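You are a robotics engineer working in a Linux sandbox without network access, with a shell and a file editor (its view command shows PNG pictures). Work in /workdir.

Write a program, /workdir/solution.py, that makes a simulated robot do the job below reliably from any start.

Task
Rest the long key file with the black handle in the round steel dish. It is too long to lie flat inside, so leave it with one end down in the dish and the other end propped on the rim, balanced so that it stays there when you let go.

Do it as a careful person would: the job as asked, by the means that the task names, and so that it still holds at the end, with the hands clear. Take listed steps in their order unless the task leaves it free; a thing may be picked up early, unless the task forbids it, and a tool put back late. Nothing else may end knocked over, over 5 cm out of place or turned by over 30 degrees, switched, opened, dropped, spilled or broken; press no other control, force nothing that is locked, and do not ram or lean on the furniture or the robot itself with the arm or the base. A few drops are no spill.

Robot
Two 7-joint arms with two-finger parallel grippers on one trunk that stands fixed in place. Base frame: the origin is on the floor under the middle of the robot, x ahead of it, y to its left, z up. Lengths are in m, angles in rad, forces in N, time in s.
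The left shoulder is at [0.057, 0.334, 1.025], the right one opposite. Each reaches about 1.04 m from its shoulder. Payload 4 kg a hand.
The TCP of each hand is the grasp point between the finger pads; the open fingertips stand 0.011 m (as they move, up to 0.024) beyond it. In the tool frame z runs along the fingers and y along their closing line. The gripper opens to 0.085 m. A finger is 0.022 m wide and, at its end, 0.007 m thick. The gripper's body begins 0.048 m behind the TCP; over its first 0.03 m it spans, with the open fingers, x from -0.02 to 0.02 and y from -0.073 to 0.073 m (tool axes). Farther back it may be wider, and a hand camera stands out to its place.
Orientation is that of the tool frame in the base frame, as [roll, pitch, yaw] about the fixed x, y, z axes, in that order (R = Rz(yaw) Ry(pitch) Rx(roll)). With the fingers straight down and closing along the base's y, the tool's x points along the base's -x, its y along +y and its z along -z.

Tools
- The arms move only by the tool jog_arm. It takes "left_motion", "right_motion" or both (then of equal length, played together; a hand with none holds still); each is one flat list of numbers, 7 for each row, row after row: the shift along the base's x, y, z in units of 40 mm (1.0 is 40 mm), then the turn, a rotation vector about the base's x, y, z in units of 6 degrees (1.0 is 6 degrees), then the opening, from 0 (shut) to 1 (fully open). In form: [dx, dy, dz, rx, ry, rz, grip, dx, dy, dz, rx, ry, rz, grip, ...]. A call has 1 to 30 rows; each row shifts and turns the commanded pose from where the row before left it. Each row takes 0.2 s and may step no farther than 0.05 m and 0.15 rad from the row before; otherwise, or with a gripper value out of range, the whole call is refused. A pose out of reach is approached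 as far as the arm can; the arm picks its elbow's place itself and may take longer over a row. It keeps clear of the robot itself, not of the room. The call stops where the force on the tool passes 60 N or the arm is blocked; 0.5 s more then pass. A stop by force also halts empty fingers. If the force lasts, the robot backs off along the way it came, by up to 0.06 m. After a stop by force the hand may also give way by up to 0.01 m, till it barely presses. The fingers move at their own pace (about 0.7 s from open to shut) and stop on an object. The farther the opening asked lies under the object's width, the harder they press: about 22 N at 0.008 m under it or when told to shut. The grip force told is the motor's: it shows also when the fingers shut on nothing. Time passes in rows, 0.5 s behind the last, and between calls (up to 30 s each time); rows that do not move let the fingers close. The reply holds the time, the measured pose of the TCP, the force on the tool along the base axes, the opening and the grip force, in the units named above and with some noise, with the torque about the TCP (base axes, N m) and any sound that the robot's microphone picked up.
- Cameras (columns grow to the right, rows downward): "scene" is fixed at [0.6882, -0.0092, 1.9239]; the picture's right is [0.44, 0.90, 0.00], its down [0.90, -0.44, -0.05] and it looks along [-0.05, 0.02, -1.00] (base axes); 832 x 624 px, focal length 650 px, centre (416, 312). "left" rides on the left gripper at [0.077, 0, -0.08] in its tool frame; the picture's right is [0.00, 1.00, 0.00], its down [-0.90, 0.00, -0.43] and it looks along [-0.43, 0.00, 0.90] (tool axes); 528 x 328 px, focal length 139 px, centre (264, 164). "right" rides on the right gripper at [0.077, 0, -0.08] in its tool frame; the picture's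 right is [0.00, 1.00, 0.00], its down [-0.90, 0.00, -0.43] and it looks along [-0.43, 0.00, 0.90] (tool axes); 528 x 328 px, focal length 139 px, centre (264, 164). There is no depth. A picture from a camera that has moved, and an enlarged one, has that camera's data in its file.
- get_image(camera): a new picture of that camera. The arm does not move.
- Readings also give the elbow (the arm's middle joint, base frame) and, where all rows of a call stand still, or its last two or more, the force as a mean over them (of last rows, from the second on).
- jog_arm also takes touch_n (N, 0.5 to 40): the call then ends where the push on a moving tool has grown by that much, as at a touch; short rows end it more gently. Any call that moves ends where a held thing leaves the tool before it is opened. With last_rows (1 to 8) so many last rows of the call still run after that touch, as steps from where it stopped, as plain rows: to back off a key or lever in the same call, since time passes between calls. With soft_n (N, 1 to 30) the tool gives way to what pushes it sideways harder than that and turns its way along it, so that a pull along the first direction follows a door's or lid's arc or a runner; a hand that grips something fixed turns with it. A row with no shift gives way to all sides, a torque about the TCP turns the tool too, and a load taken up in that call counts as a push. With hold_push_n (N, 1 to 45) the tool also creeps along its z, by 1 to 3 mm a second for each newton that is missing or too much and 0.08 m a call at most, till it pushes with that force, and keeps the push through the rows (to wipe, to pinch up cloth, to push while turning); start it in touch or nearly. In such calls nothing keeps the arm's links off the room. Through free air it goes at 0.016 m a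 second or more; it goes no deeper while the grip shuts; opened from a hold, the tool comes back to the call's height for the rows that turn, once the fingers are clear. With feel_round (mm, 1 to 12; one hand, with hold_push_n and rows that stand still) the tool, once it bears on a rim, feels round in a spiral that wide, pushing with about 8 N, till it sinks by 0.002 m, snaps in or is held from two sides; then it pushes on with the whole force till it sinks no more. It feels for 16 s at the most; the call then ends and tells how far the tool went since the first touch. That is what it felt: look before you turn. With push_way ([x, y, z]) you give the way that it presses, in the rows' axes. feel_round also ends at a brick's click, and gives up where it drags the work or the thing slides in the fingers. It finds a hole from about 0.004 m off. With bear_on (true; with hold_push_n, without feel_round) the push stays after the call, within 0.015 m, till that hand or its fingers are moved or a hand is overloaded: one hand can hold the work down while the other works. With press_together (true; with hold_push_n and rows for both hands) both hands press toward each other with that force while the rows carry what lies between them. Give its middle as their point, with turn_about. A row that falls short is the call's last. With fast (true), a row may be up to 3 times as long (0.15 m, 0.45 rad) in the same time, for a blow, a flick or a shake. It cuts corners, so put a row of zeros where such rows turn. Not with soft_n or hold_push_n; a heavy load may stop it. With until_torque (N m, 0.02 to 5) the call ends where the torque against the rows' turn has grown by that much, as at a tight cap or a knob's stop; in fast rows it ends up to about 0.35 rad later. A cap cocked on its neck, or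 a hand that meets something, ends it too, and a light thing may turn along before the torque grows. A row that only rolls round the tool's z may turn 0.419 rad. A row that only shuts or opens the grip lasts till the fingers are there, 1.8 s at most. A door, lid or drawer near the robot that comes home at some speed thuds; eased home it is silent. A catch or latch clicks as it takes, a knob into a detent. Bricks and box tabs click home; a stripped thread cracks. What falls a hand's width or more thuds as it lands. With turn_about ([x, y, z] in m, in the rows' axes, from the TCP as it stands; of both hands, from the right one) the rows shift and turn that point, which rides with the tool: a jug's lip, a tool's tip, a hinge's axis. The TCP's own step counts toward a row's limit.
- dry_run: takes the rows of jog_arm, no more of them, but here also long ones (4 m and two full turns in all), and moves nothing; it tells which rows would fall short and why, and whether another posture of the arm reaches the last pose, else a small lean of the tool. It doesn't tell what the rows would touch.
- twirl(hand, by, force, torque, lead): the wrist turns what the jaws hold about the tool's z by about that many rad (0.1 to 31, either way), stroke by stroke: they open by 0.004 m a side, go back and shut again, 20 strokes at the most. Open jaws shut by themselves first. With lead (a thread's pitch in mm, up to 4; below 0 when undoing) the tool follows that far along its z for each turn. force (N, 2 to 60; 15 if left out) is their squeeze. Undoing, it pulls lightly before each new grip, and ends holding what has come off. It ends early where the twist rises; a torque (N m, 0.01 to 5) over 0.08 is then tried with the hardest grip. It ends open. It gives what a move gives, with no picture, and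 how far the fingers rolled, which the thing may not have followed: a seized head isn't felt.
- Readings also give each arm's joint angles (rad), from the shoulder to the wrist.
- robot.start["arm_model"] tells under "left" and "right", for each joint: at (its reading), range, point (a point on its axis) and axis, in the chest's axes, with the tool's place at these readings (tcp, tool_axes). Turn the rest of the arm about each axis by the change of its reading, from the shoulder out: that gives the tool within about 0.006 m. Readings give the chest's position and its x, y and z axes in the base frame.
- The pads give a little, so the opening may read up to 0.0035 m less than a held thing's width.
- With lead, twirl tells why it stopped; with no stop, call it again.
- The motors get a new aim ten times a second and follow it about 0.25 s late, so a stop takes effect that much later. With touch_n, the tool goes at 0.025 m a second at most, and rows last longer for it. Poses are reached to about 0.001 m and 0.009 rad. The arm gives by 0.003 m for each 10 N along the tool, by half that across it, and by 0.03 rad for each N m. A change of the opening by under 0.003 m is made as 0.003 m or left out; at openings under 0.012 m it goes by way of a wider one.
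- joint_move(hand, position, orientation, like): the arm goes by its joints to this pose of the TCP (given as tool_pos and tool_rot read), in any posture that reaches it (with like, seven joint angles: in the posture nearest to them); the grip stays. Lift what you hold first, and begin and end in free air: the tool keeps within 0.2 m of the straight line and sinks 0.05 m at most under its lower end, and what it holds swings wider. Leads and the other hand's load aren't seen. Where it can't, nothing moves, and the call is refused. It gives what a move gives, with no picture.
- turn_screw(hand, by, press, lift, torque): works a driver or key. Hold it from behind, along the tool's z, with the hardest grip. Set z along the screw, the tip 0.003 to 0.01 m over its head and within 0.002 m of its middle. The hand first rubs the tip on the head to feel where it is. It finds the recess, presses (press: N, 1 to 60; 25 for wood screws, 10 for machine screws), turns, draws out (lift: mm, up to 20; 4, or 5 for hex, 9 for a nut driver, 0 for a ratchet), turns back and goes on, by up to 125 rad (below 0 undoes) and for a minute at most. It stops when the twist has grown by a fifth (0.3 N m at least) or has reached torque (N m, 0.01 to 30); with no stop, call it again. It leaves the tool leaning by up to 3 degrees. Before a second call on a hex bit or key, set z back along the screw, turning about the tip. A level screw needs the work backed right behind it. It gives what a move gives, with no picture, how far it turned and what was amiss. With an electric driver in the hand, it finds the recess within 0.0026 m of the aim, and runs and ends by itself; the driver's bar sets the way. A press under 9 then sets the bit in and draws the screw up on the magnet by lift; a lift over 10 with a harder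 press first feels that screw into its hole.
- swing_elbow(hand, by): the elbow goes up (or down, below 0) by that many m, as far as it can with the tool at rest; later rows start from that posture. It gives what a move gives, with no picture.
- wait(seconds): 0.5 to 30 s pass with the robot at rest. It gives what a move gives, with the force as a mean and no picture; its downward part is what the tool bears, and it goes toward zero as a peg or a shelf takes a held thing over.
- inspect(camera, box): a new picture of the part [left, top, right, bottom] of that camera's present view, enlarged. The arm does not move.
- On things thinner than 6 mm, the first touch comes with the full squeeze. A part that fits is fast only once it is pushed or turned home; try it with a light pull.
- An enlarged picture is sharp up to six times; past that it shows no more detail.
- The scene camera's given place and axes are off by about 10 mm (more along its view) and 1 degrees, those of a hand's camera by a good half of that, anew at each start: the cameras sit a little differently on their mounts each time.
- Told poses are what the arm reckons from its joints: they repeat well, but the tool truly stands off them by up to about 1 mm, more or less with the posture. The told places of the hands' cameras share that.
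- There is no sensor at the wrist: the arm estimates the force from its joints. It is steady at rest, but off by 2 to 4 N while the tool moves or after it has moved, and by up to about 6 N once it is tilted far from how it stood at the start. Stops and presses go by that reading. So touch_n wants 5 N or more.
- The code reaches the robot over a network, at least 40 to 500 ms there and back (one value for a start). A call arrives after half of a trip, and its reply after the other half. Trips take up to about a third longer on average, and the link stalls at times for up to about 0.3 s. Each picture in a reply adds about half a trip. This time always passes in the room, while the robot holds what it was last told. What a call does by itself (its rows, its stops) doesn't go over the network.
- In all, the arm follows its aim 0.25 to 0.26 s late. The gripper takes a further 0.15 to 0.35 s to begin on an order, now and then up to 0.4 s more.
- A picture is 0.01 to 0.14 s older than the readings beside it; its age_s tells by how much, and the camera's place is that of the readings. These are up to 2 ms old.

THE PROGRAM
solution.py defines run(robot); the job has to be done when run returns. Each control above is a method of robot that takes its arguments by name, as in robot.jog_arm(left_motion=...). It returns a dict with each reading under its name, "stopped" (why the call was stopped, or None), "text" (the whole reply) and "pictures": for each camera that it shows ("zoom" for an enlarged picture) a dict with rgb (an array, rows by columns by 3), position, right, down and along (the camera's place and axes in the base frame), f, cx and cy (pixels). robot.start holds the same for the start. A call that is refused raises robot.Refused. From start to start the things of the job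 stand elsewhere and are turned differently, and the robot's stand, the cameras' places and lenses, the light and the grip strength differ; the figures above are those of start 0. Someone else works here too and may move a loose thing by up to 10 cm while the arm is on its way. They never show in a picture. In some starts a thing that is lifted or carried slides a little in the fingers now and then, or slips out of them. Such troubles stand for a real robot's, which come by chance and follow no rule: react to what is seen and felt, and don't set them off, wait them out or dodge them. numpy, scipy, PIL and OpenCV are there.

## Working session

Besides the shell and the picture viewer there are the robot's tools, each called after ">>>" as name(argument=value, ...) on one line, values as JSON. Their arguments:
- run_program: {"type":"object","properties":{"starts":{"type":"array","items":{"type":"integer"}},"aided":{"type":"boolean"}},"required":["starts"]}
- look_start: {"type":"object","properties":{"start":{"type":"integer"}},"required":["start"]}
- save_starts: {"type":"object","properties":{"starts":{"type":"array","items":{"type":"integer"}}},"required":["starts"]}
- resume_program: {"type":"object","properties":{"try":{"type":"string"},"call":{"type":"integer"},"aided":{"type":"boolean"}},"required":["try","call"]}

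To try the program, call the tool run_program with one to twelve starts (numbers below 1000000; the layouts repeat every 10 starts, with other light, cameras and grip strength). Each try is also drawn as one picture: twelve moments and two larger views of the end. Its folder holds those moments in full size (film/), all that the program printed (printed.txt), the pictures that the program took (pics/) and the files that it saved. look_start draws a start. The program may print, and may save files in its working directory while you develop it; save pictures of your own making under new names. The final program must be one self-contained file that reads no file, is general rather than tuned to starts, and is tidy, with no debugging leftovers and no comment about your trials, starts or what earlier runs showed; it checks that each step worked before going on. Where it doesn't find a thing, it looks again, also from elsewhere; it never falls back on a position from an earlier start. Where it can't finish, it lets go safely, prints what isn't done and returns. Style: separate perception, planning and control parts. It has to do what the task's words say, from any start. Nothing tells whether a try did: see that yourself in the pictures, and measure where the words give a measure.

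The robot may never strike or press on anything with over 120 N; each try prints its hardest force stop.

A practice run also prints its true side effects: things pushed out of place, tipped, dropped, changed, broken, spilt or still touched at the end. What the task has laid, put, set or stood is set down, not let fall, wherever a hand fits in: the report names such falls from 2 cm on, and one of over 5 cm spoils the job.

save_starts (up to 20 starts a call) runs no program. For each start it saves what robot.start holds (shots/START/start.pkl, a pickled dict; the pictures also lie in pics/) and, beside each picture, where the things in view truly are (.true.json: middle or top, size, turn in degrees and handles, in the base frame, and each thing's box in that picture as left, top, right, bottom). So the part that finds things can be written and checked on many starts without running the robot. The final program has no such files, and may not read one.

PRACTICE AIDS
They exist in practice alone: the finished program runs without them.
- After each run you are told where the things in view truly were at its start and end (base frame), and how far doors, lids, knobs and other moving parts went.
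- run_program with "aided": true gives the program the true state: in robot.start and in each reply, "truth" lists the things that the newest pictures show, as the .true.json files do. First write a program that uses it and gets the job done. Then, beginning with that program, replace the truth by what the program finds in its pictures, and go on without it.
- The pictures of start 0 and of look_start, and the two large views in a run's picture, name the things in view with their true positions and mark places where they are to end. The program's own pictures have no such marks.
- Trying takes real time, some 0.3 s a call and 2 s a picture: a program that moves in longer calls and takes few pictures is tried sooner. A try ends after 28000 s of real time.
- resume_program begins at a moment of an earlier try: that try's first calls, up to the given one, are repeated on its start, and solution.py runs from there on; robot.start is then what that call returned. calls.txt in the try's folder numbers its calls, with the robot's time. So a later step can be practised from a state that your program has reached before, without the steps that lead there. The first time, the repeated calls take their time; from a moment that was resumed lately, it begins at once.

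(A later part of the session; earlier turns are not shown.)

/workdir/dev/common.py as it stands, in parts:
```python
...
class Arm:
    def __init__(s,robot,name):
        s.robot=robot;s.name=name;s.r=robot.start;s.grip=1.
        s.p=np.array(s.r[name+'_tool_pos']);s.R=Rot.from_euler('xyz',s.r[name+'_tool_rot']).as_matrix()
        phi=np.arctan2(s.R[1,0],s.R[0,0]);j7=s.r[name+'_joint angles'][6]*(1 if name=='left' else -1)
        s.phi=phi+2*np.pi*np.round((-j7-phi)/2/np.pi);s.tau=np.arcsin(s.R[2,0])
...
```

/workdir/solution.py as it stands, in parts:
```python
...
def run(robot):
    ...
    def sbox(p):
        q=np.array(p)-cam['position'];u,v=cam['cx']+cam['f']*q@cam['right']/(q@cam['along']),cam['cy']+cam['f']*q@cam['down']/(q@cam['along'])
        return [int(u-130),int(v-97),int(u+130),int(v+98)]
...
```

View /workdir/tmp/s1.png

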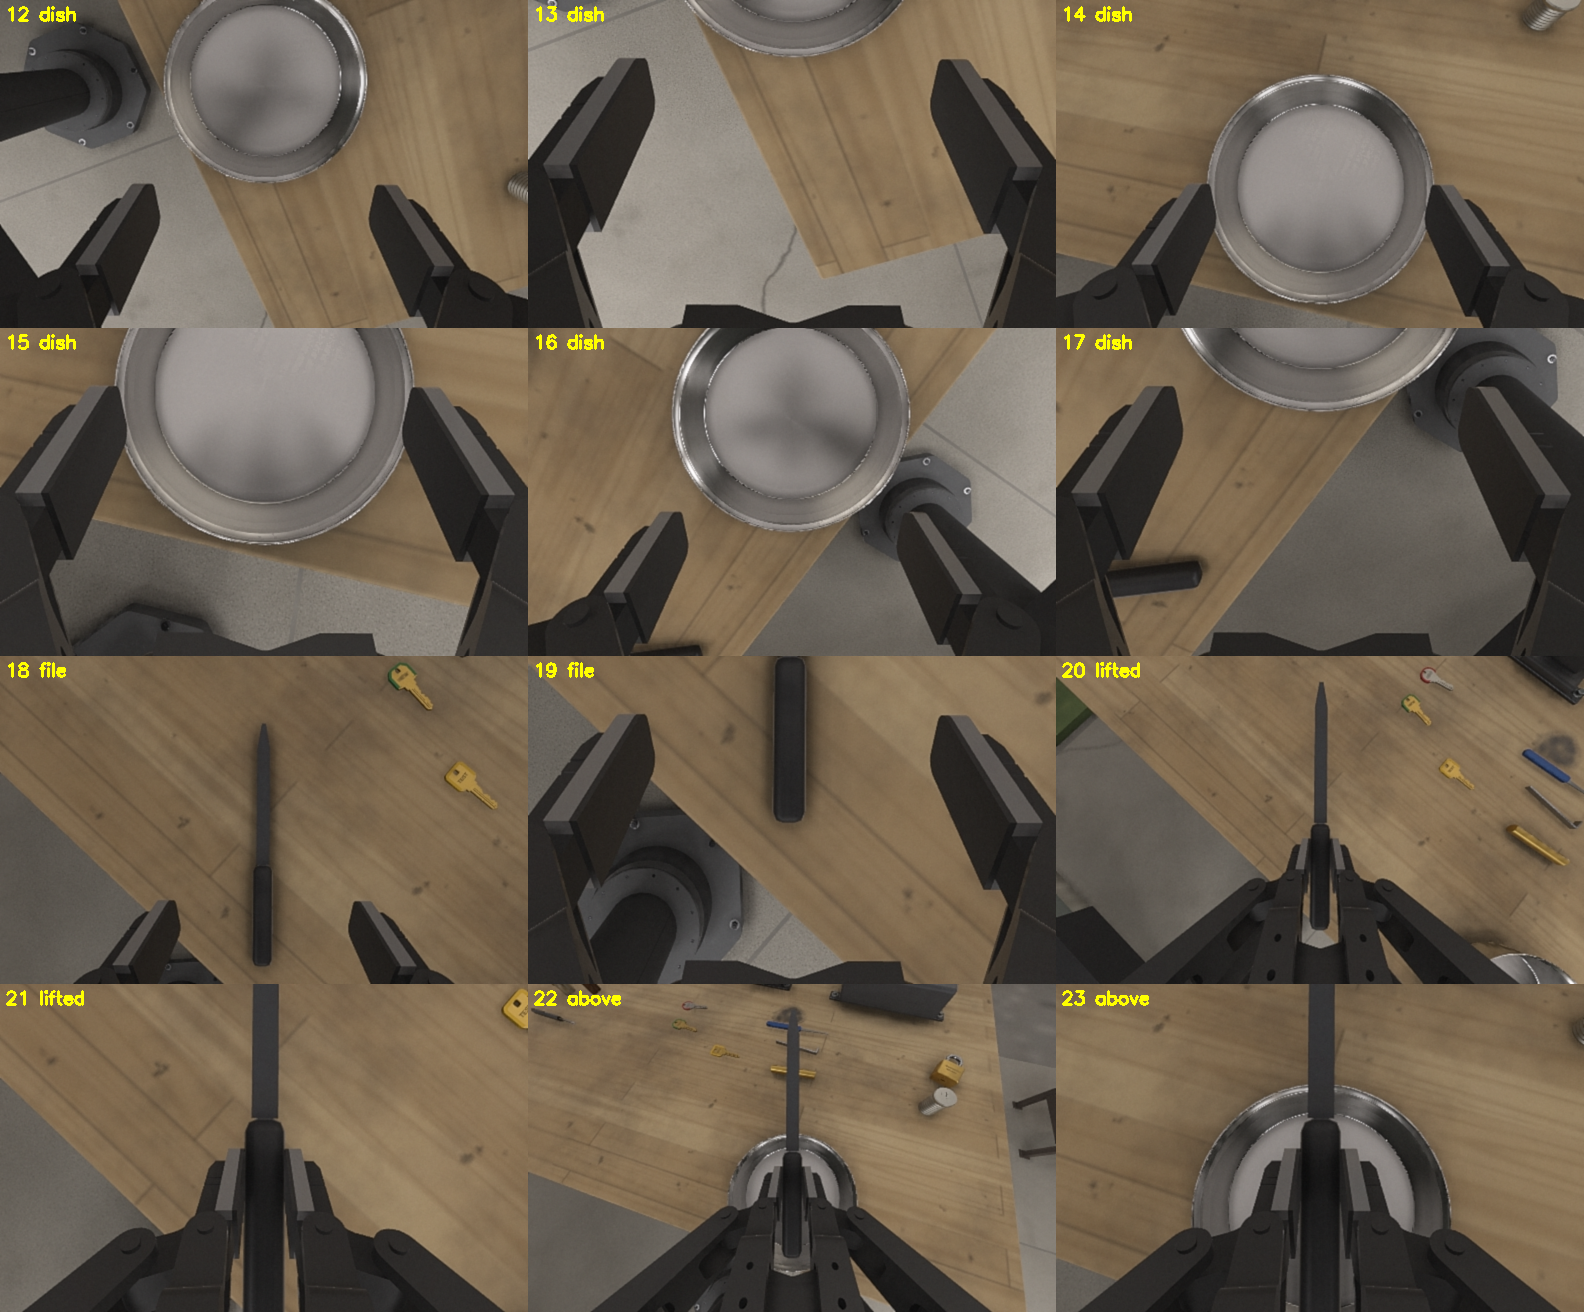

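View /workdir/tmp/s2.png

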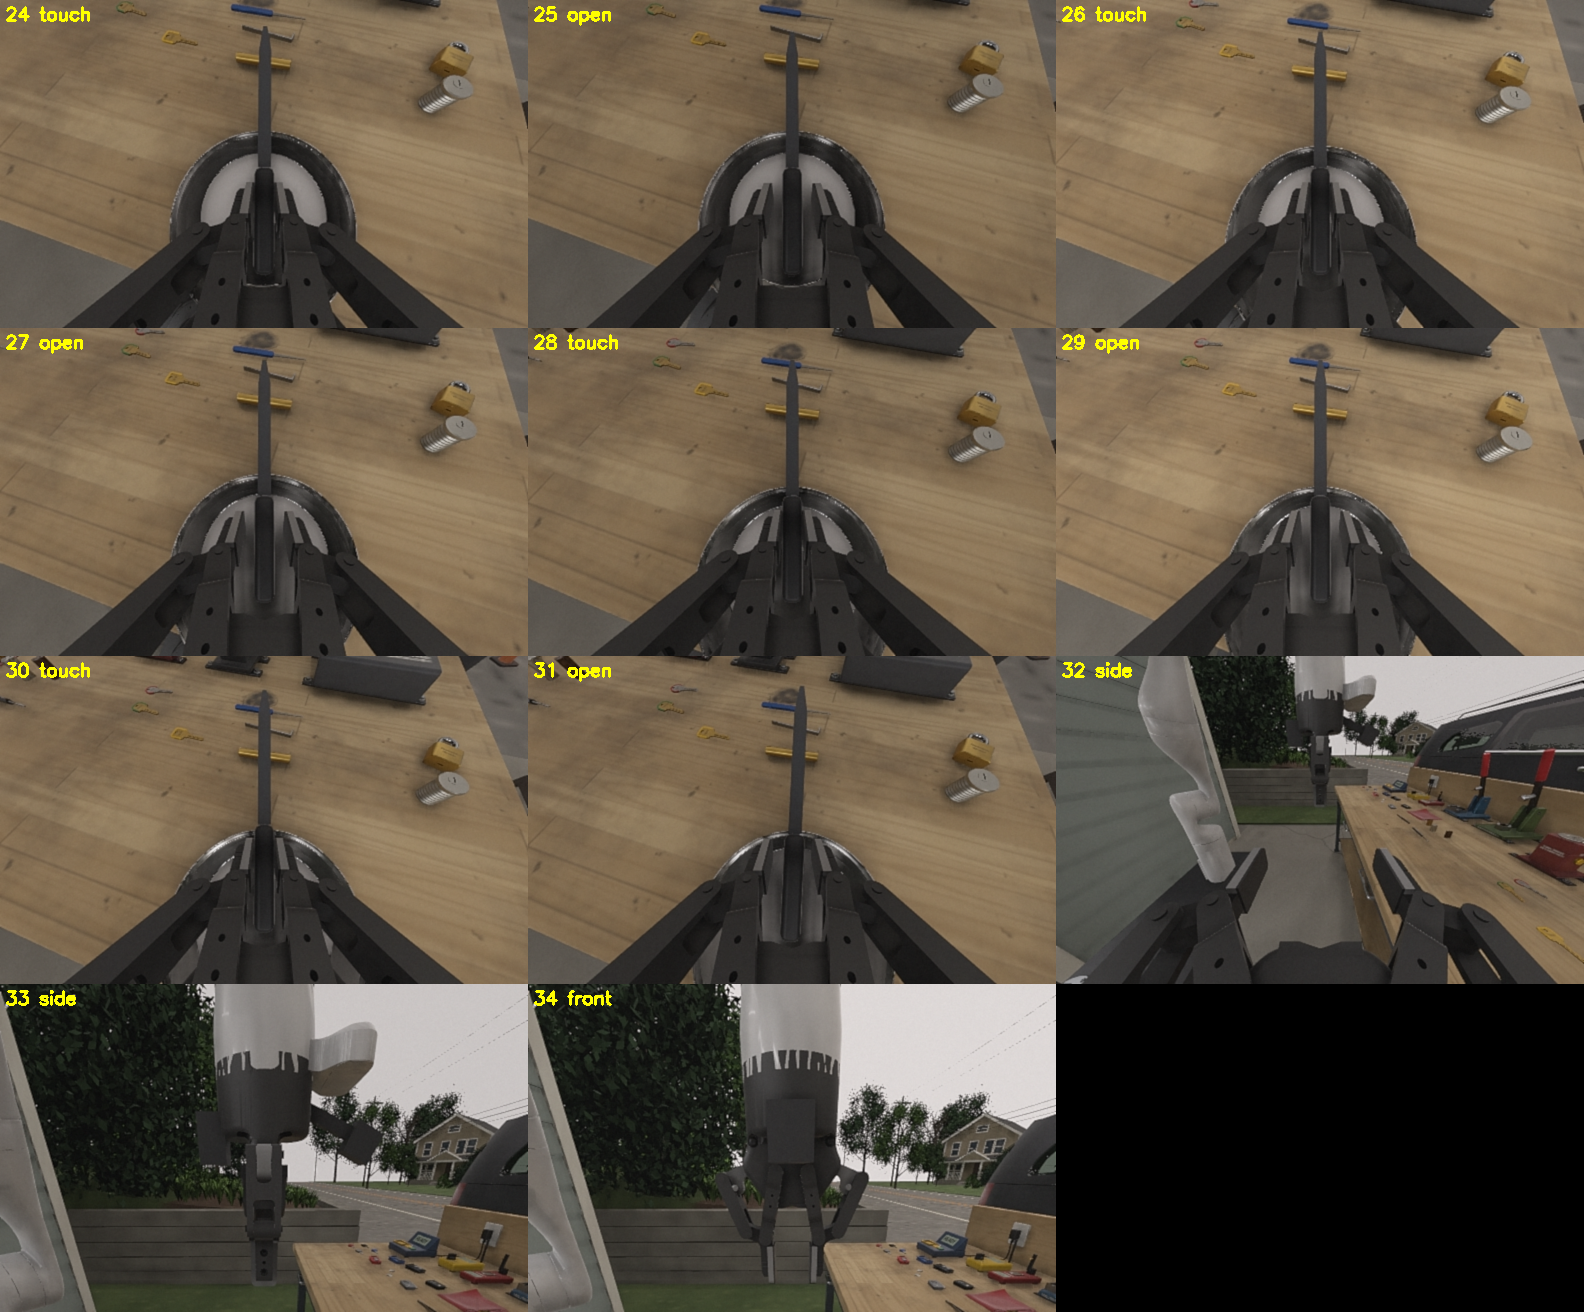

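```bash
cd /workdir; cat > dev/ba.py <<'EOF'
"""dev only: joint fit of mounts, shapes and poses from logged pictures"""
import numpy as np,cv2,pickle,sys
from scipy.spatial.transform import Rotation as Rot
from scipy.optimize import least_squares
from scipy.ndimage import map_coordinates,gaussian_filter1d
import itertools
def proj(pic,P):
    d=P-pic['position'];z=d@pic['along']
    return np.stack([pic['cx']+pic['f']*(d@pic['right'])/z,pic['cy']+pic['f']*(d@pic['down'])/z],-1)-.5
def corrected(e,m):
    p,R,_=e['arms'][e['cam']];pic=dict(e['pic'])
    Q=R@Rot.from_rotvec(m[3:]).as_matrix()@R.T
    pic['position']=pic['position']+R@m[:3]
    for k in('right','down','along'):pic[k]=Q@pic[k]
    return pic
S=np.array([[np.cos(a)*np.cos(b),np.sin(a)*np.cos(b),np.sin(b)] for a in np.linspace(0,np.pi/2,5) for b in np.linspace(0,np.pi/2,5)])
SG=np.array(list(itertools.product((-1,1),repeat=3)))
def file_solids(g):
    hl,r,bw,bt,tx,tw,bz,L=g
    half=np.array([hl/2,.009,.0075])
    H=np.concatenate([s*(half-r+r*S) for s in SG])+[hl/2,0,0]
    B=np.array([[x,sy*w/2,bz+sz*bt/2] for x,w in((hl-.004,bw),(tx,bw),(L,tw)) for sy in(-1,1) for sz in(-1,1)])
    return [H,B]
def hull_samples(pic,solids,sp=2):
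    uv=[proj(pic,s).astype(np.float32) for s in solids];hs=[cv2.convexHull(u,returnPoints=False)[:,0] for u in uv];out=[];off=0
    for k,(u,h) in enumerate(zip(uv,hs)):
        a,b=h,np.roll(h,-1);d=u[b]-u[a];l=np.linalg.norm(d,axis=1);c=np.r_[0,np.cumsum(l)]
        s=np.arange(0,c[-1],sp);i=np.searchsorted(c,s,'right')-1;t=(s-c[i])/l[i]
        n=np.stack([d[i,1],-d[i,0]],1)/l[i,None]
        q=proj(pic,solids[k][a[i]]*(1-t[:,None])+solids[k][b[i]]*t[:,None])
        keep=np.ones(len(s),bool)
        for j in range(len(uv)):
            if j!=k:keep&=np.array([cv2.pointPolygonTest(uv[j][hs[j]],(float(x),float(y)),True)<-1 for x,y in q])
        out.append((a[i][keep]+off,b[i][keep]+off,t[keep],n[keep]));off+=len(u)
    return [np.concatenate(x) for x in zip(*out)]
def edges(F,q,n,reach,thr):
    s=np.arange(-reach-2,reach+2.01,.25);pr=0
    for o in(-1,0,1):
        X=q[:,None]+s[None,:,None]*n[:,None]+o*np.stack([-n[:,1],n[:,0]],1)[:,None]
        pr=pr+map_coordinates(F,[X[...,1],X[...,0]],order=1,mode='nearest')/3
    g=gaussian_filter1d(pr,3,axis=1,order=1)*4;g[:,:8]=0;g[:,-8:]=0
    i=g.argmax(1);ok=(g.max(1)>thr)&(i>8)&(i<len(s)-9)&(q[:,0]>2)&(q[:,1]>2)&(q[:,0]<F.shape[1]-3)&(q[:,1]<F.shape[0]-3)
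    return q+s[i][:,None]*n,ok
A=np.linspace(0,2*np.pi,120,endpoint=False)
def circle(r,z):return np.stack([r*np.cos(A),r*np.sin(A),z+0*A],1)
if __name__=='__main__':
    L=pickle.load(open('runs/004_start9/log.pkl','rb'))
    items=[(2,'f'),(4,'f'),(6,'f'),(8,'f'),(3,'f'),(18,'f'),(19,'f'),(10,'d'),(12,'d'),(14,'d'),(16,'d'),(23,'d'),(24,'d'),(23,'c'),(24,'c'),(14,'c'),(10,'c'),(12,'c'),(16,'c')]
    x=np.r_[np.zeros(12),.723-.1125*np.cos(.733),.174-.1125*np.sin(.733),.733,.691,-.142,.09,.004,.014,.003,.2,.005,0,.225,.075,.042,.0625,.014]
    x0=x.copy();sig=np.r_[[.006]*3,[.01]*3,[.006]*3,[.01]*3,.002,.002,.01,.0003,.0003,[.003]*7,.0003,.002,.0005,.003,.003]
    def solids(x,k):
        if k=='f':
            R=Rot.from_euler('z',x[14]).as_matrix();return [s@R.T+[x[12],x[13],.8575] for s in file_solids(x[17:25])]
        return [circle(*(x[25:27] if k=='d' else x[27:29]))+[x[15],x[16],.85]]
    def pic(x,e):return corrected(e,x[:6] if e['cam']=='left' else x[6:12])
    for reach in(16,12,8,5,3,2,2,2):
        obs=[]
        for i,k in items:
            e=L[i];p=pic(x,e);so=solids(x,k);a,b,t,n=hull_samples(p,so);V=np.concatenate(so);rgb=p['rgb'].astype(float)
            F={'f':rgb.mean(2),'d':rgb[...,0]-rgb[...,2],'c':-rgb.mean(2)}[k]
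            q,ok=edges(F,proj(p,V[a]*(1-t[:,None])+V[b]*t[:,None]),n,reach,{'f':6,'d':5,'c':10}[k])
            obs.append((e,k,a[ok],b[ok],t[ok,None],n[ok],q[ok]))
        def res(x,split=False):
            r=[]
            for e,k,a,b,t,n,q in obs:
                V=np.concatenate(solids(x,k));r.append(((proj(pic(x,e),V[a]*(1-t)+V[b]*t)-q)*n).sum(1))
            return r if split else np.concatenate(r+[(x-x0)/sig*.5])
        x=least_squares(res,x,loss='soft_l1',f_scale=reach/5,x_scale=sig).x
    np.set_printoptions(precision=2,suppress=True,linewidth=160)
    print([(len(r),round(float(np.median(abs(r))),2)) for r in res(x,True)])
    print('L',x[:3]*1e3,np.degrees(x[3:6]),'R',x[6:9]*1e3,np.degrees(x[9:12]));print(x[12:]*1e3,np.degrees(x[14]),1e3*(x[12:14]+.1125*np.array([np.cos(x[14]),np.sin(x[14])])))
    np.save('tmp/x9.npy',x)
    ims=[]
    for i in(3,9,13,19):
        e=L[i];p=pic(x,e);im=cv2.resize(p['rgb'][...,::-1],None,fx=1.5,fy=1.5,interpolation=cv2.INTER_CUBIC);im=(255*(im/255)**.7).astype(np.uint8)
        P,R,w=e['arms'][e['cam']]
        for sy in(-1,1):
            C=np.array([[sx*.011,sy*(w/2+dy),.011-dz] for sx in(-1,1) for dy in(0,.007) for dz in(0,.0375)])
            uv=(proj(p,C@R.T+P)+.5)*1.5-.5
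            for a in range(8):
                for b in(1,2,4):cv2.line(im,tuple((uv[a]*16).astype(int)),tuple((uv[a^b]*16).astype(int)),(0,255,0),1,cv2.LINE_AA,4)
        ims.append(im)
    cv2.imwrite('tmp/pads.png',np.vstack([np.hstack(ims[:2]),np.hstack(ims[2:])]))
EOF
python3 dev/ba.py
```

```text
[(141, 0.54), (212, 0.34), (108, 0.63), (122, 0.63), (93, 0.67), (123, 0.57), (84, 0.17), (248, 0.26), (217, 0.26), (300, 0.24), (229, 0.24), (205, 0.24), (167, 0.24), (153, 0.74), (117, 0.5), (182, 0.53), (157, 0.51), (141, 0.74), (152, 0.76)]
L [ 3.78 10.39  6.75] [ 0.58 -1.79  1.16] R [-2.42 -0.11  5.18] [ 0.08 -0.65 -0.35]
[ 637.63   96.92  731.26  691.36 -141.89   90.39    7.3    15.75    9.53  200.69    3.84  -12.54  234.17   75.12   41.55   63.41   13.05] 41.89815720283822 [721.37 172.05]
```

View /workdir/tmp/pads.png

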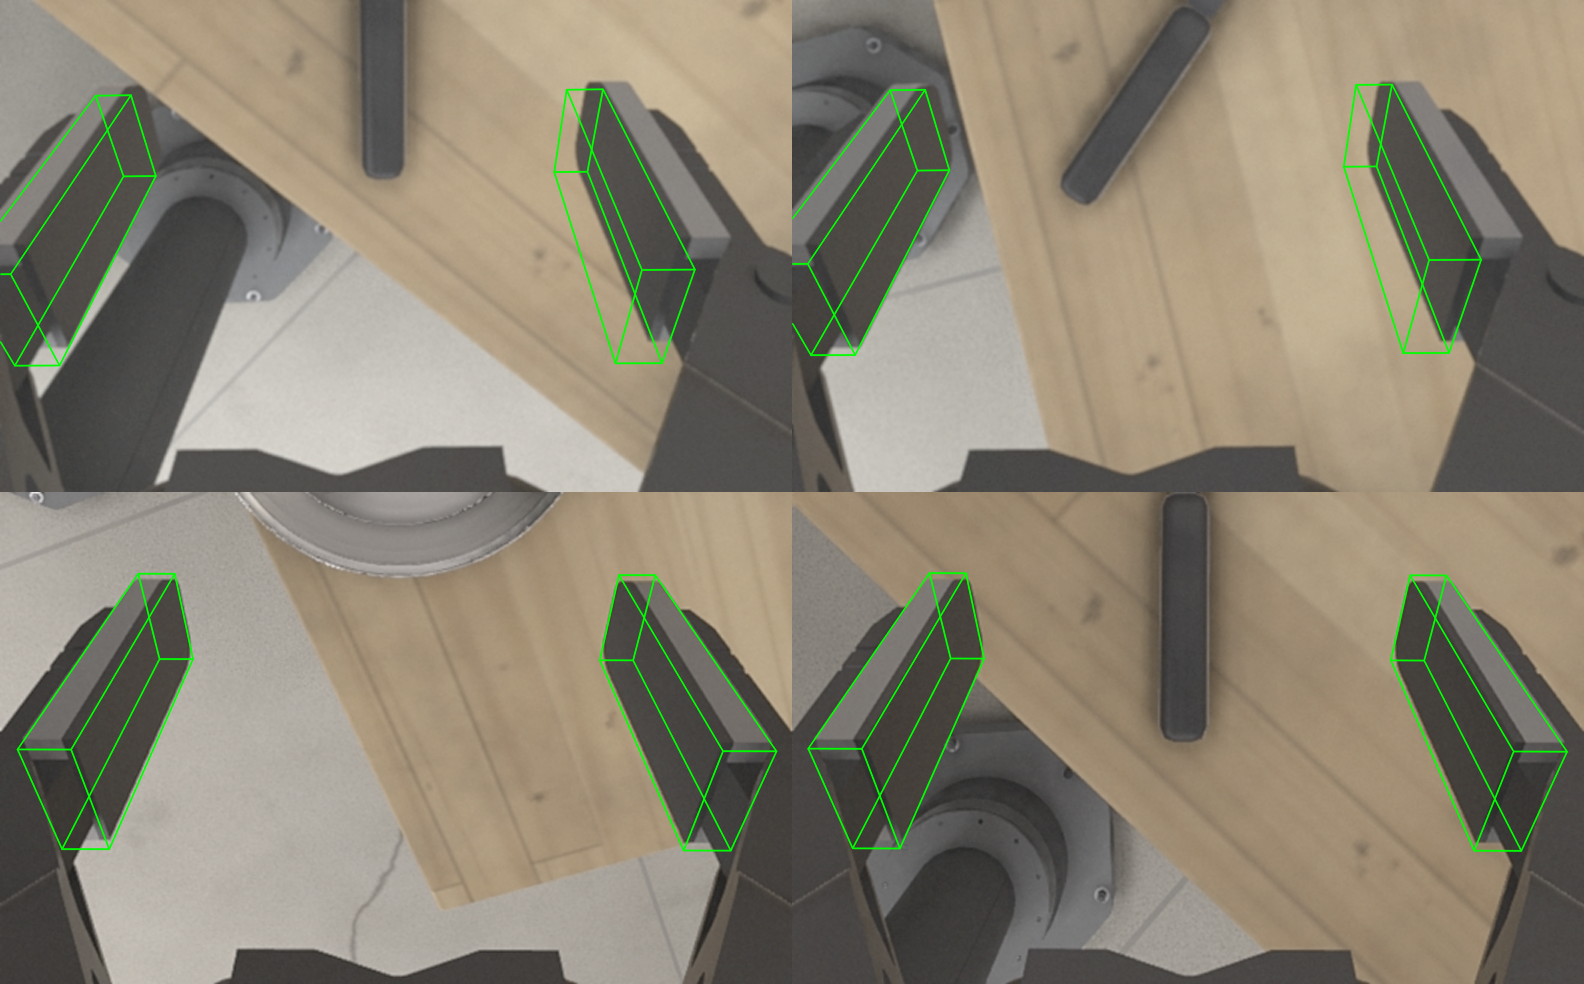

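```bash
cd /workdir; python3 - <<'EOF'
import pickle,numpy as np
from scipy.spatial.transform import Rotation as Rot
np.set_printoptions(precision=4,suppress=True)
for s in range(6):
    d=pickle.load(open(f'shots/{s}/start.pkl','rb'))
    for h in('left','right'):
        R=Rot.from_euler('xyz',d[h+'_tool_rot']).as_matrix();p=d['pictures'][h]
        print(s,h,R.T@(p['position']-d[h+'_tool_pos']),R.T@p['right'],R.T@p['along'])
import cv2
L=pickle.load(open('runs/004_start9/log.pkl','rb'))
import sys;sys.path.insert(0,'dev');from ba import *
import json
j=json.load(open('runs/002_start10/pics/002_zoom.json'));j={k:np.array(v) for k,v in j.items()};j['rgb']=cv2.imread('runs/002_start10/pics/002_zoom.png')[...,::-1]
for p,(cx,cy,yaw) in((L[0]['pic'],(.723,.174,42)),(j,(.735,.3,92))):
    m=(p['rgb'].max(2)<75)&((p['rgb'][...,0].astype(int)-p['rgb'][...,2])<12);n,lab,st,ce=cv2.connectedComponentsWithStats(cv2.morphologyEx(m.astype(np.uint8),cv2.MORPH_CLOSE,np.ones((5,5))))
    k=min(range(1,n),key=lambda k:np.linalg.norm(ce[k]-[416,312])+1e3*(st[k,4]<5000));v,u=np.nonzero(lab==k)
    r=p['along']+np.outer((u+.5-p['cx'])/p['f'],p['right'])+np.outer((v+.5-p['cy'])/p['f'],p['down']);P=p['position']+r*((.8575-p['position'][2])/r[:,2:]);c=P.mean(0);h=np.linalg.svd(P-c,full_matrices=False)[2][0];h*=np.sign(h@[np.cos(np.radians(yaw)),np.sin(np.radians(yaw)),0]);b=c+h*((P-c)@h).min()
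    x=np.r_[b,np.arctan2(h[1],h[0]),.09,.004,.014,.2,.005,0]
    def so(x):
        R=Rot.from_euler('z',x[3]).as_matrix();return [s@R.T+x[:3] for s in file_solids([x[4],x[5],x[6],.003,x[7],x[8],0,.225])]
    for reach in(12,8,5,3,2,2,2):
        a,b,t,n=hull_samples(p,so(x));t=t[:,None];V=np.concatenate(so(x));q,ok=edges(p['rgb'].mean(2),proj(p,V[a]*(1-t)+V[b]*t),n,reach,2)
        def res(x):
            V=np.concatenate(so(x));return (((proj(p,V[a]*(1-t)+V[b]*t)-q)*n).sum(1)+x[9])[ok]
        x=least_squares(res,x,loss='soft_l1',f_scale=reach/5,x_scale=[1e-3]*9+[1]).x
    print(x,np.median(abs(res(x))))
EOF
```

```text
0 left [ 0.0762  0.0013 -0.0808] [0.0009 1.     0.0008] [-0.4277 -0.0002  0.904 ]
0 right [ 0.0779 -0.0003 -0.0804] [ 0.001   1.     -0.0002] [-0.4281  0.0006  0.9038]
1 left [ 0.0765  0.0012 -0.0805] [ 0.0001  1.     -0.0005] [-0.4308  0.0005  0.9025]
1 right [ 0.078  -0.0005 -0.0801] [-0.0009  1.      0.0006] [-0.4302 -0.0008  0.9028]
2 left [ 0.0763  0.0013 -0.0805] [ 0.0001  1.     -0.0006] [-0.431   0.0005  0.9023]
2 right [ 0.0783 -0.0004 -0.0801] [ 0.0001  1.     -0.0007] [-0.4309  0.0006  0.9024]
3 left [ 0.0765  0.0017 -0.0807] [-0.0009  1.      0.0011] [-0.4324 -0.0014  0.9017]
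3 right [ 0.0784 -0.0001 -0.0801] [-0.0003  1.      0.0015] [-0.432  -0.0015  0.9019]
4 left [ 0.0765  0.0014 -0.0804] [0.0009 1.     0.0003] [-0.4307  0.      0.9025]
4 right [ 0.078  -0.0003 -0.0803] [-0.0003  1.      0.0001] [-0.4307 -0.0002  0.9025]
5 left [ 0.0765  0.0013 -0.0807] [-0.0011  1.      0.0018] [-0.4299 -0.002   0.9029]
5 right [ 0.0783 -0.0006 -0.0802] [0.0003 1.     0.0017] [-0.431  -0.0014  0.9024]
[   0.6497   -0.1568    1.7168    0.7281    0.2023    0.0036   -0.0129
    0.2381    0.0157 -291.3426] 0.8823608593863526
[ 0.7388  0.1931  0.8543  1.61    0.0922  0.0059  0.0214  0.1923  0.0114
 -1.2295] 0.5130789801532105
```

```bash
cd /workdir; sed -i "s/'f':rgb.mean(2)/'f':rgb[...,0]-rgb[...,2]+.25*rgb.mean(2)/; s/{'f':6,/{'f':4,/" dev/ba.py
python3 - <<'EOF'
import pickle,numpy as np
from scipy.spatial.transform import Rotation as Rot
np.set_printoptions(precision=4,suppress=True,linewidth=150)
import cv2
L=pickle.load(open('runs/004_start9/log.pkl','rb'))
import sys;sys.path.insert(0,'dev');from ba import *
import json
j=json.load(open('runs/002_start10/pics/002_zoom.json'));j={k:np.array(v) for k,v in j.items()};j['rgb']=cv2.imread('runs/002_start10/pics/002_zoom.png')[...,::-1]
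print(j['rgb'][305:375:2,520].T)
for p,(cx,cy,yaw) in((L[0]['pic'],(.723,.174,42)),(j,(.735,.3,92))):
    m=(p['rgb'].max(2)<75)&((p['rgb'][...,0].astype(int)-p['rgb'][...,2])<12);n,lab,st,ce=cv2.connectedComponentsWithStats(cv2.morphologyEx(m.astype(np.uint8),cv2.MORPH_CLOSE,np.ones((5,5))))
    k=min(range(1,n),key=lambda k:np.linalg.norm(ce[k]-[416,312])+1e3*(st[k,4]<5000));v,u=np.nonzero(lab==k)
    r=p['along']+np.outer((u+.5-p['cx'])/p['f'],p['right'])+np.outer((v+.5-p['cy'])/p['f'],p['down']);P=p['position']+r*((.8575-p['position'][2])/r[:,2:]);c=P.mean(0);h=np.linalg.svd(P-c,full_matrices=False)[2][0];h*=np.sign(h@[np.cos(np.radians(yaw)),np.sin(np.radians(yaw)),0]);b=c+h*((P-c)@h).min()
    x=np.r_[b,np.arctan2(h[1],h[0]),.09,.004,.014,.2,.005,0]
    rgb=p['rgb'].astype(float)
    def so(x):
        R=Rot.from_euler('z',x[3]).as_matrix();return [s@R.T+x[:3] for s in file_solids([x[4],x[5],x[6],.003,x[7],x[8],0,.225])]
    for reach in(12,8,5,3,2,2,2):
        a,b,t,n=hull_samples(p,so(x));t=t[:,None];V=np.concatenate(so(x));q,ok=edges(rgb[...,0]-rgb[...,2]+.25*rgb.mean(2),proj(p,V[a]*(1-t)+V[b]*t),n,reach,2)
        def res(x):
            V=np.concatenate(so(x));return (((proj(p,V[a]*(1-t)+V[b]*t)-q)*n).sum(1)+x[9])[ok]
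        x=least_squares(res,x,loss='soft_l1',f_scale=reach/5,x_scale=[1e-3]*9+[1]).x
    print(x,np.median(abs(res(x))))
EOF
python3 dev/ba.py
```

```text
[[106 103  91  86  82  77  73  71  59  55  52  56  55  54  54  55  56  56  56  57  55  55  55  56  53  68  68  76  88  98 103 110 113 116 118]
 [ 97  95  84  78  76  69  69  67  62  60  58  60  61  58  60  60  62  62  61  61  59  60  59  61  51  62  63  70  81  89  94 100 103 108 109]
 [ 77  76  65  61  58  54  53  56  61  64  60  64  65  61  64  63  65  66  65  65  63  64  63  63  44  49  49  55  64  71  75  79  80  84  86]]
[ 0.6371  0.0786  0.871   0.731   0.0897  0.0062  0.0123  0.2     0.0043 -0.7087] 0.22989411953195815
[ 0.7389  0.193   0.8559  1.5981  0.0897  0.0058  0.0131  0.1993  0.0049 -1.5768] 0.11960326799292864
[(266, 0.26), (252, 0.23), (215, 0.23), (239, 0.33), (77, 0.31), (246, 0.23), (165, 0.99), (248, 0.27), (217, 0.27), (300, 0.24), (229, 0.23), (205, 0.23), (167, 0.26), (153, 0.72), (117, 0.5), (182, 0.53), (156, 0.52), (141, 0.75), (150, 0.76)]
L [-3.37  5.07  5.47] [ 0.06 -0.    0.22] R [-2.2  -0.01  5.06] [ 0.09 -0.69 -0.34]
[ 638.91   98.72  730.84  691.34 -141.94   90.16    6.8    12.24    2.78  201.03    4.04   -0.97  225.63   75.19   41.59   63.48   13.01] 41.8739492677611 [722.68 173.82]
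```

View /workdir/tmp/pads.png

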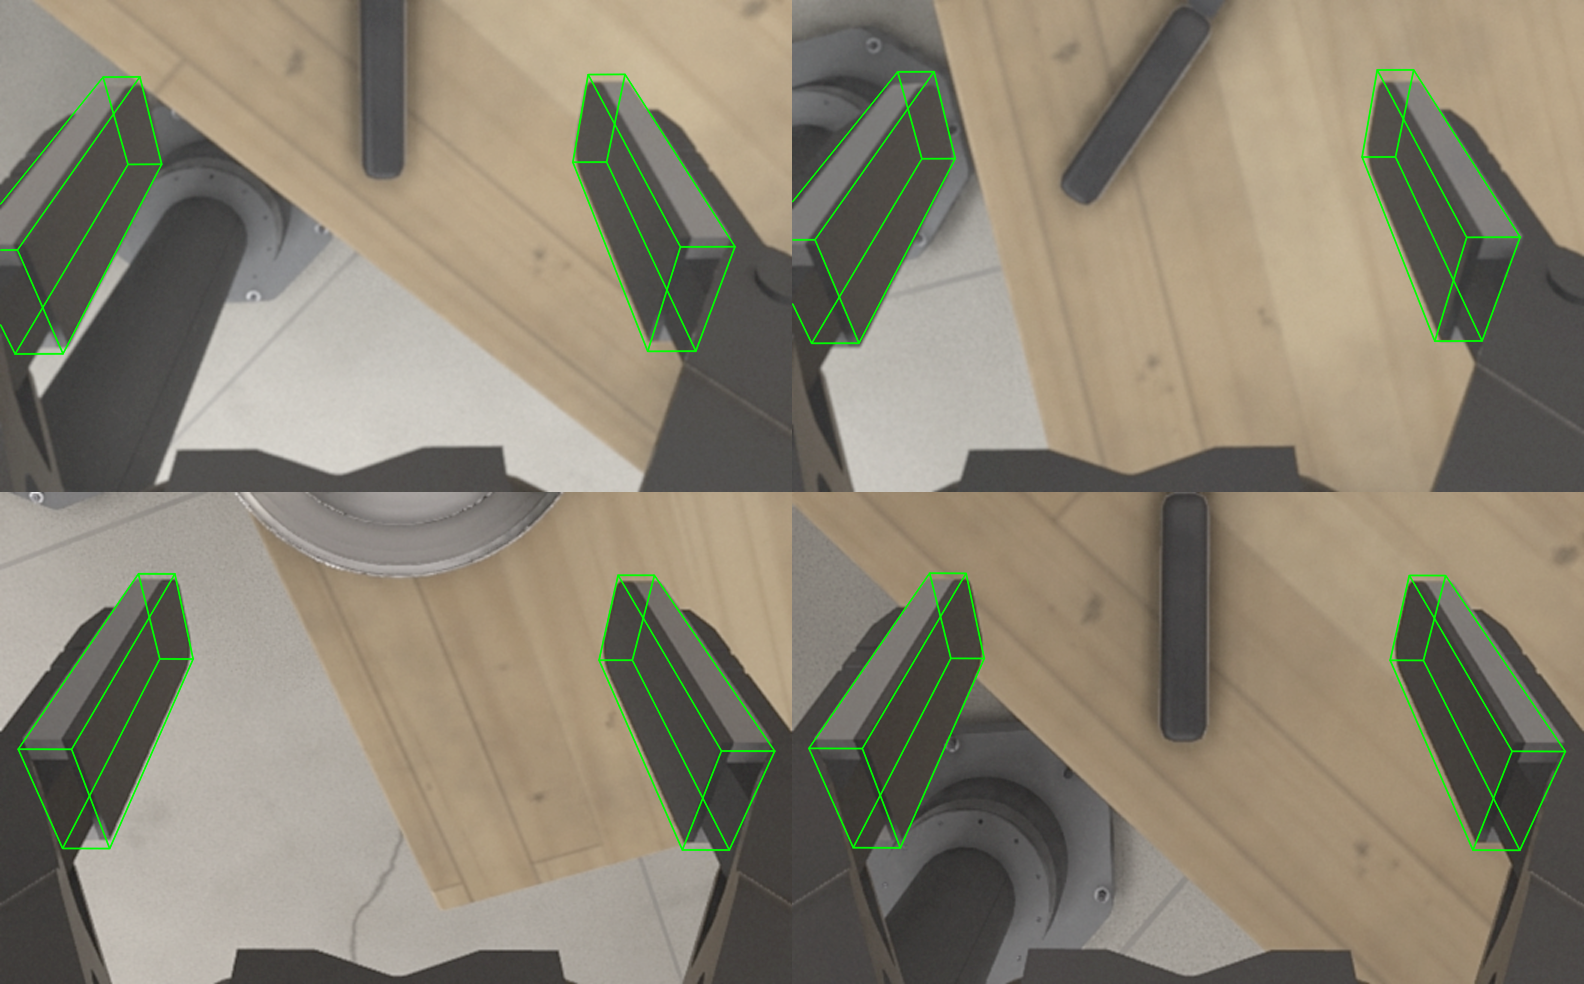

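```bash
cd /workdir; python3 - <<'EOF'
import pickle,numpy as np,sys,cv2
sys.path.insert(0,'dev');from ba import *
np.set_printoptions(precision=1,suppress=True,linewidth=150)
L=pickle.load(open('runs/004_start9/log.pkl','rb'));x=np.load('tmp/x9.npy')
for i in (5,7,9,11,13,19):
    e=L[i];p=corrected(e,x[:6] if e['cam']=='left' else x[6:12]);P,R,w=e['arms'][e['cam']]
    g=cv2.GaussianBlur(p['rgb'].mean(2),(0,0),.8);out=[]
    off=-38 if e['cam']=='left' else 0
    for u in (170,200,225,250,280,305,330,360):
        u+=off;d=-np.gradient(g[285:327,u]);k=d.argmax();k=min(max(k,1),len(d)-2);v=285+k+.5*(d[k-1]-d[k+1])/(d[k-1]-2*d[k]+d[k+1])
        r=R.T@(p['along']+(u+.5-p['cx'])/p['f']*p['right']+(v+.5-p['cy'])/p['f']*p['down']);o=R.T@(p['position']-P)
        out.append((o+r*(-.048-o[2])/r[2])[:2]*1e3)
    print(i,e['cam'],np.array(out).T)
EOF
```

```text
5 left [[ 13.4  13.5  12.1   9.9  10.3  12.6  14.   14. ]
 [-11.8  -7.8  -4.5  -1.2   3.    6.5   9.9  13.9]]
7 left [[ 12.7  12.8  11.4  10.1  15.   11.9   8.2  15.7]
 [-10.5  -6.5  -3.2   0.1   4.4   7.7  11.2  14.9]]
9 left [[  8.    8.    6.5   4.1   4.5   6.9   8.4   8.4]
 [-13.2  -8.8  -5.2  -1.7   2.9   6.6  10.3  14.7]]
11 right [[  8.7  15.3  15.6   8.6   8.7  11.2  12.6  12.6]
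 [-13.3  -8.4  -4.9  -1.5   2.9   6.5   9.9  14.2]]
13 right [[ 11.5  11.4   9.9   7.4   7.4   9.9  11.3  11.3]
 [-13.5  -9.2  -5.7  -2.1   2.4   5.9   9.5  13.8]]
19 right [[ 11.4  11.3   9.8   7.3   7.4   9.9  11.3  11.3]
 [-13.4  -9.1  -5.5  -1.9   2.5   6.1   9.6  14. ]]
```

>>> save_starts(starts=[20,21,22,23,24,25,26,27,28,29,30,31,32,33,34,35,36,37,38,39])

```text
shots/20: start.pkl, pics/000_scene.true.json, pics/000_right.true.json, pics/000_left.true.json
shots/21: start.pkl, pics/000_scene.true.json, pics/000_right.true.json, pics/000_left.true.json
shots/22: start.pkl, pics/000_scene.true.json, pics/000_right.true.json, pics/000_left.true.json
shots/23: start.pkl, pics/000_scene.true.json, pics/000_right.true.json, pics/000_left.true.json
shots/24: start.pkl, pics/000_scene.true.json, pics/000_right.true.json, pics/000_left.true.json
shots/25: start.pkl, pics/000_scene.true.json, pics/000_right.true.json, pics/000_left.true.json
shots/26: start.pkl, pics/000_scene.true.json, pics/000_right.true.json, pics/000_left.true.json
shots/27: start.pkl, pics/000_scene.true.json, pics/000_right.true.json, pics/000_left.true.json
shots/28: start.pkl, pics/000_scene.true.json, pics/000_right.true.json, pics/000_left.true.json
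shots/29: start.pkl, pics/000_scene.true.json, pics/000_right.true.json, pics/000_left.true.json
shots/30: start.pkl, pics/000_scene.true.json, pics/000_right.true.json, pics/000_left.true.json
shots/31: start.pkl, pics/000_scene.true.json, pics/000_right.true.json, pics/000_left.true.json
shots/32: start.pkl, pics/000_scene.true.json, pics/000_right.true.json, pics/000_left.true.json
shots/33: start.pkl, pics/000_scene.true.json, pics/000_right.true.json, pics/000_left.true.json
shots/34: start.pkl, pics/000_scene.true.json, pics/000_right.true.json, pics/000_left.true.json
shots/35: start.pkl, pics/000_scene.true.json, pics/000_right.true.json, pics/000_left.true.json
shots/36: start.pkl, pics/000_scene.true.json, pics/000_right.true.json, pics/000_left.true.json
shots/37: start.pkl, pics/000_scene.true.json, pics/000_right.true.json, pics/000_left.true.json
shots/38: start.pkl, pics/000_scene.true.json, pics/000_right.true.json, pics/000_left.true.json
shots/39: start.pkl, pics/000_scene.true.json, pics/000_right.true.json, pics/000_left.true.json
```

>>> save_starts(starts=[40,41,42,43,44,45,46,47,48,49,50,51,52,53,54,55,56,57,58,59])

```text
shots/40: start.pkl, pics/000_scene.true.json, pics/000_right.true.json, pics/000_left.true.json
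shots/41: start.pkl, pics/000_scene.true.json, pics/000_right.true.json, pics/000_left.true.json
shots/42: start.pkl, pics/000_scene.true.json, pics/000_right.true.json, pics/000_left.true.json
shots/43: start.pkl, pics/000_scene.true.json, pics/000_right.true.json, pics/000_left.true.json
shots/44: start.pkl, pics/000_scene.true.json, pics/000_right.true.json, pics/000_left.true.json
shots/45: start.pkl, pics/000_scene.true.json, pics/000_right.true.json, pics/000_left.true.json
shots/46: start.pkl, pics/000_scene.true.json, pics/000_right.true.json, pics/000_left.true.json
shots/47: start.pkl, pics/000_scene.true.json, pics/000_right.true.json, pics/000_left.true.json
shots/48: start.pkl, pics/000_scene.true.json, pics/000_right.true.json, pics/000_left.true.json
shots/49: start.pkl, pics/000_scene.true.json, pics/000_right.true.json, pics/000_left.true.json
shots/50: start.pkl, pics/000_scene.true.json, pics/000_right.true.json, pics/000_left.true.json
shots/51: start.pkl, pics/000_scene.true.json, pics/000_right.true.json, pics/000_left.true.json
shots/52: start.pkl, pics/000_scene.true.json, pics/000_right.true.json, pics/000_left.true.json
shots/53: start.pkl, pics/000_scene.true.json, pics/000_right.true.json, pics/000_left.true.json
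shots/54: start.pkl, pics/000_scene.true.json, pics/000_right.true.json, pics/000_left.true.json
shots/55: start.pkl, pics/000_scene.true.json, pics/000_right.true.json, pics/000_left.true.json
shots/56: start.pkl, pics/000_scene.true.json, pics/000_right.true.json, pics/000_left.true.json
shots/57: start.pkl, pics/000_scene.true.json, pics/000_right.true.json, pics/000_left.true.json
shots/58: start.pkl, pics/000_scene.true.json, pics/000_right.true.json, pics/000_left.true.json
shots/59: start.pkl, pics/000_scene.true.json, pics/000_right.true.json, pics/000_left.true.json
```

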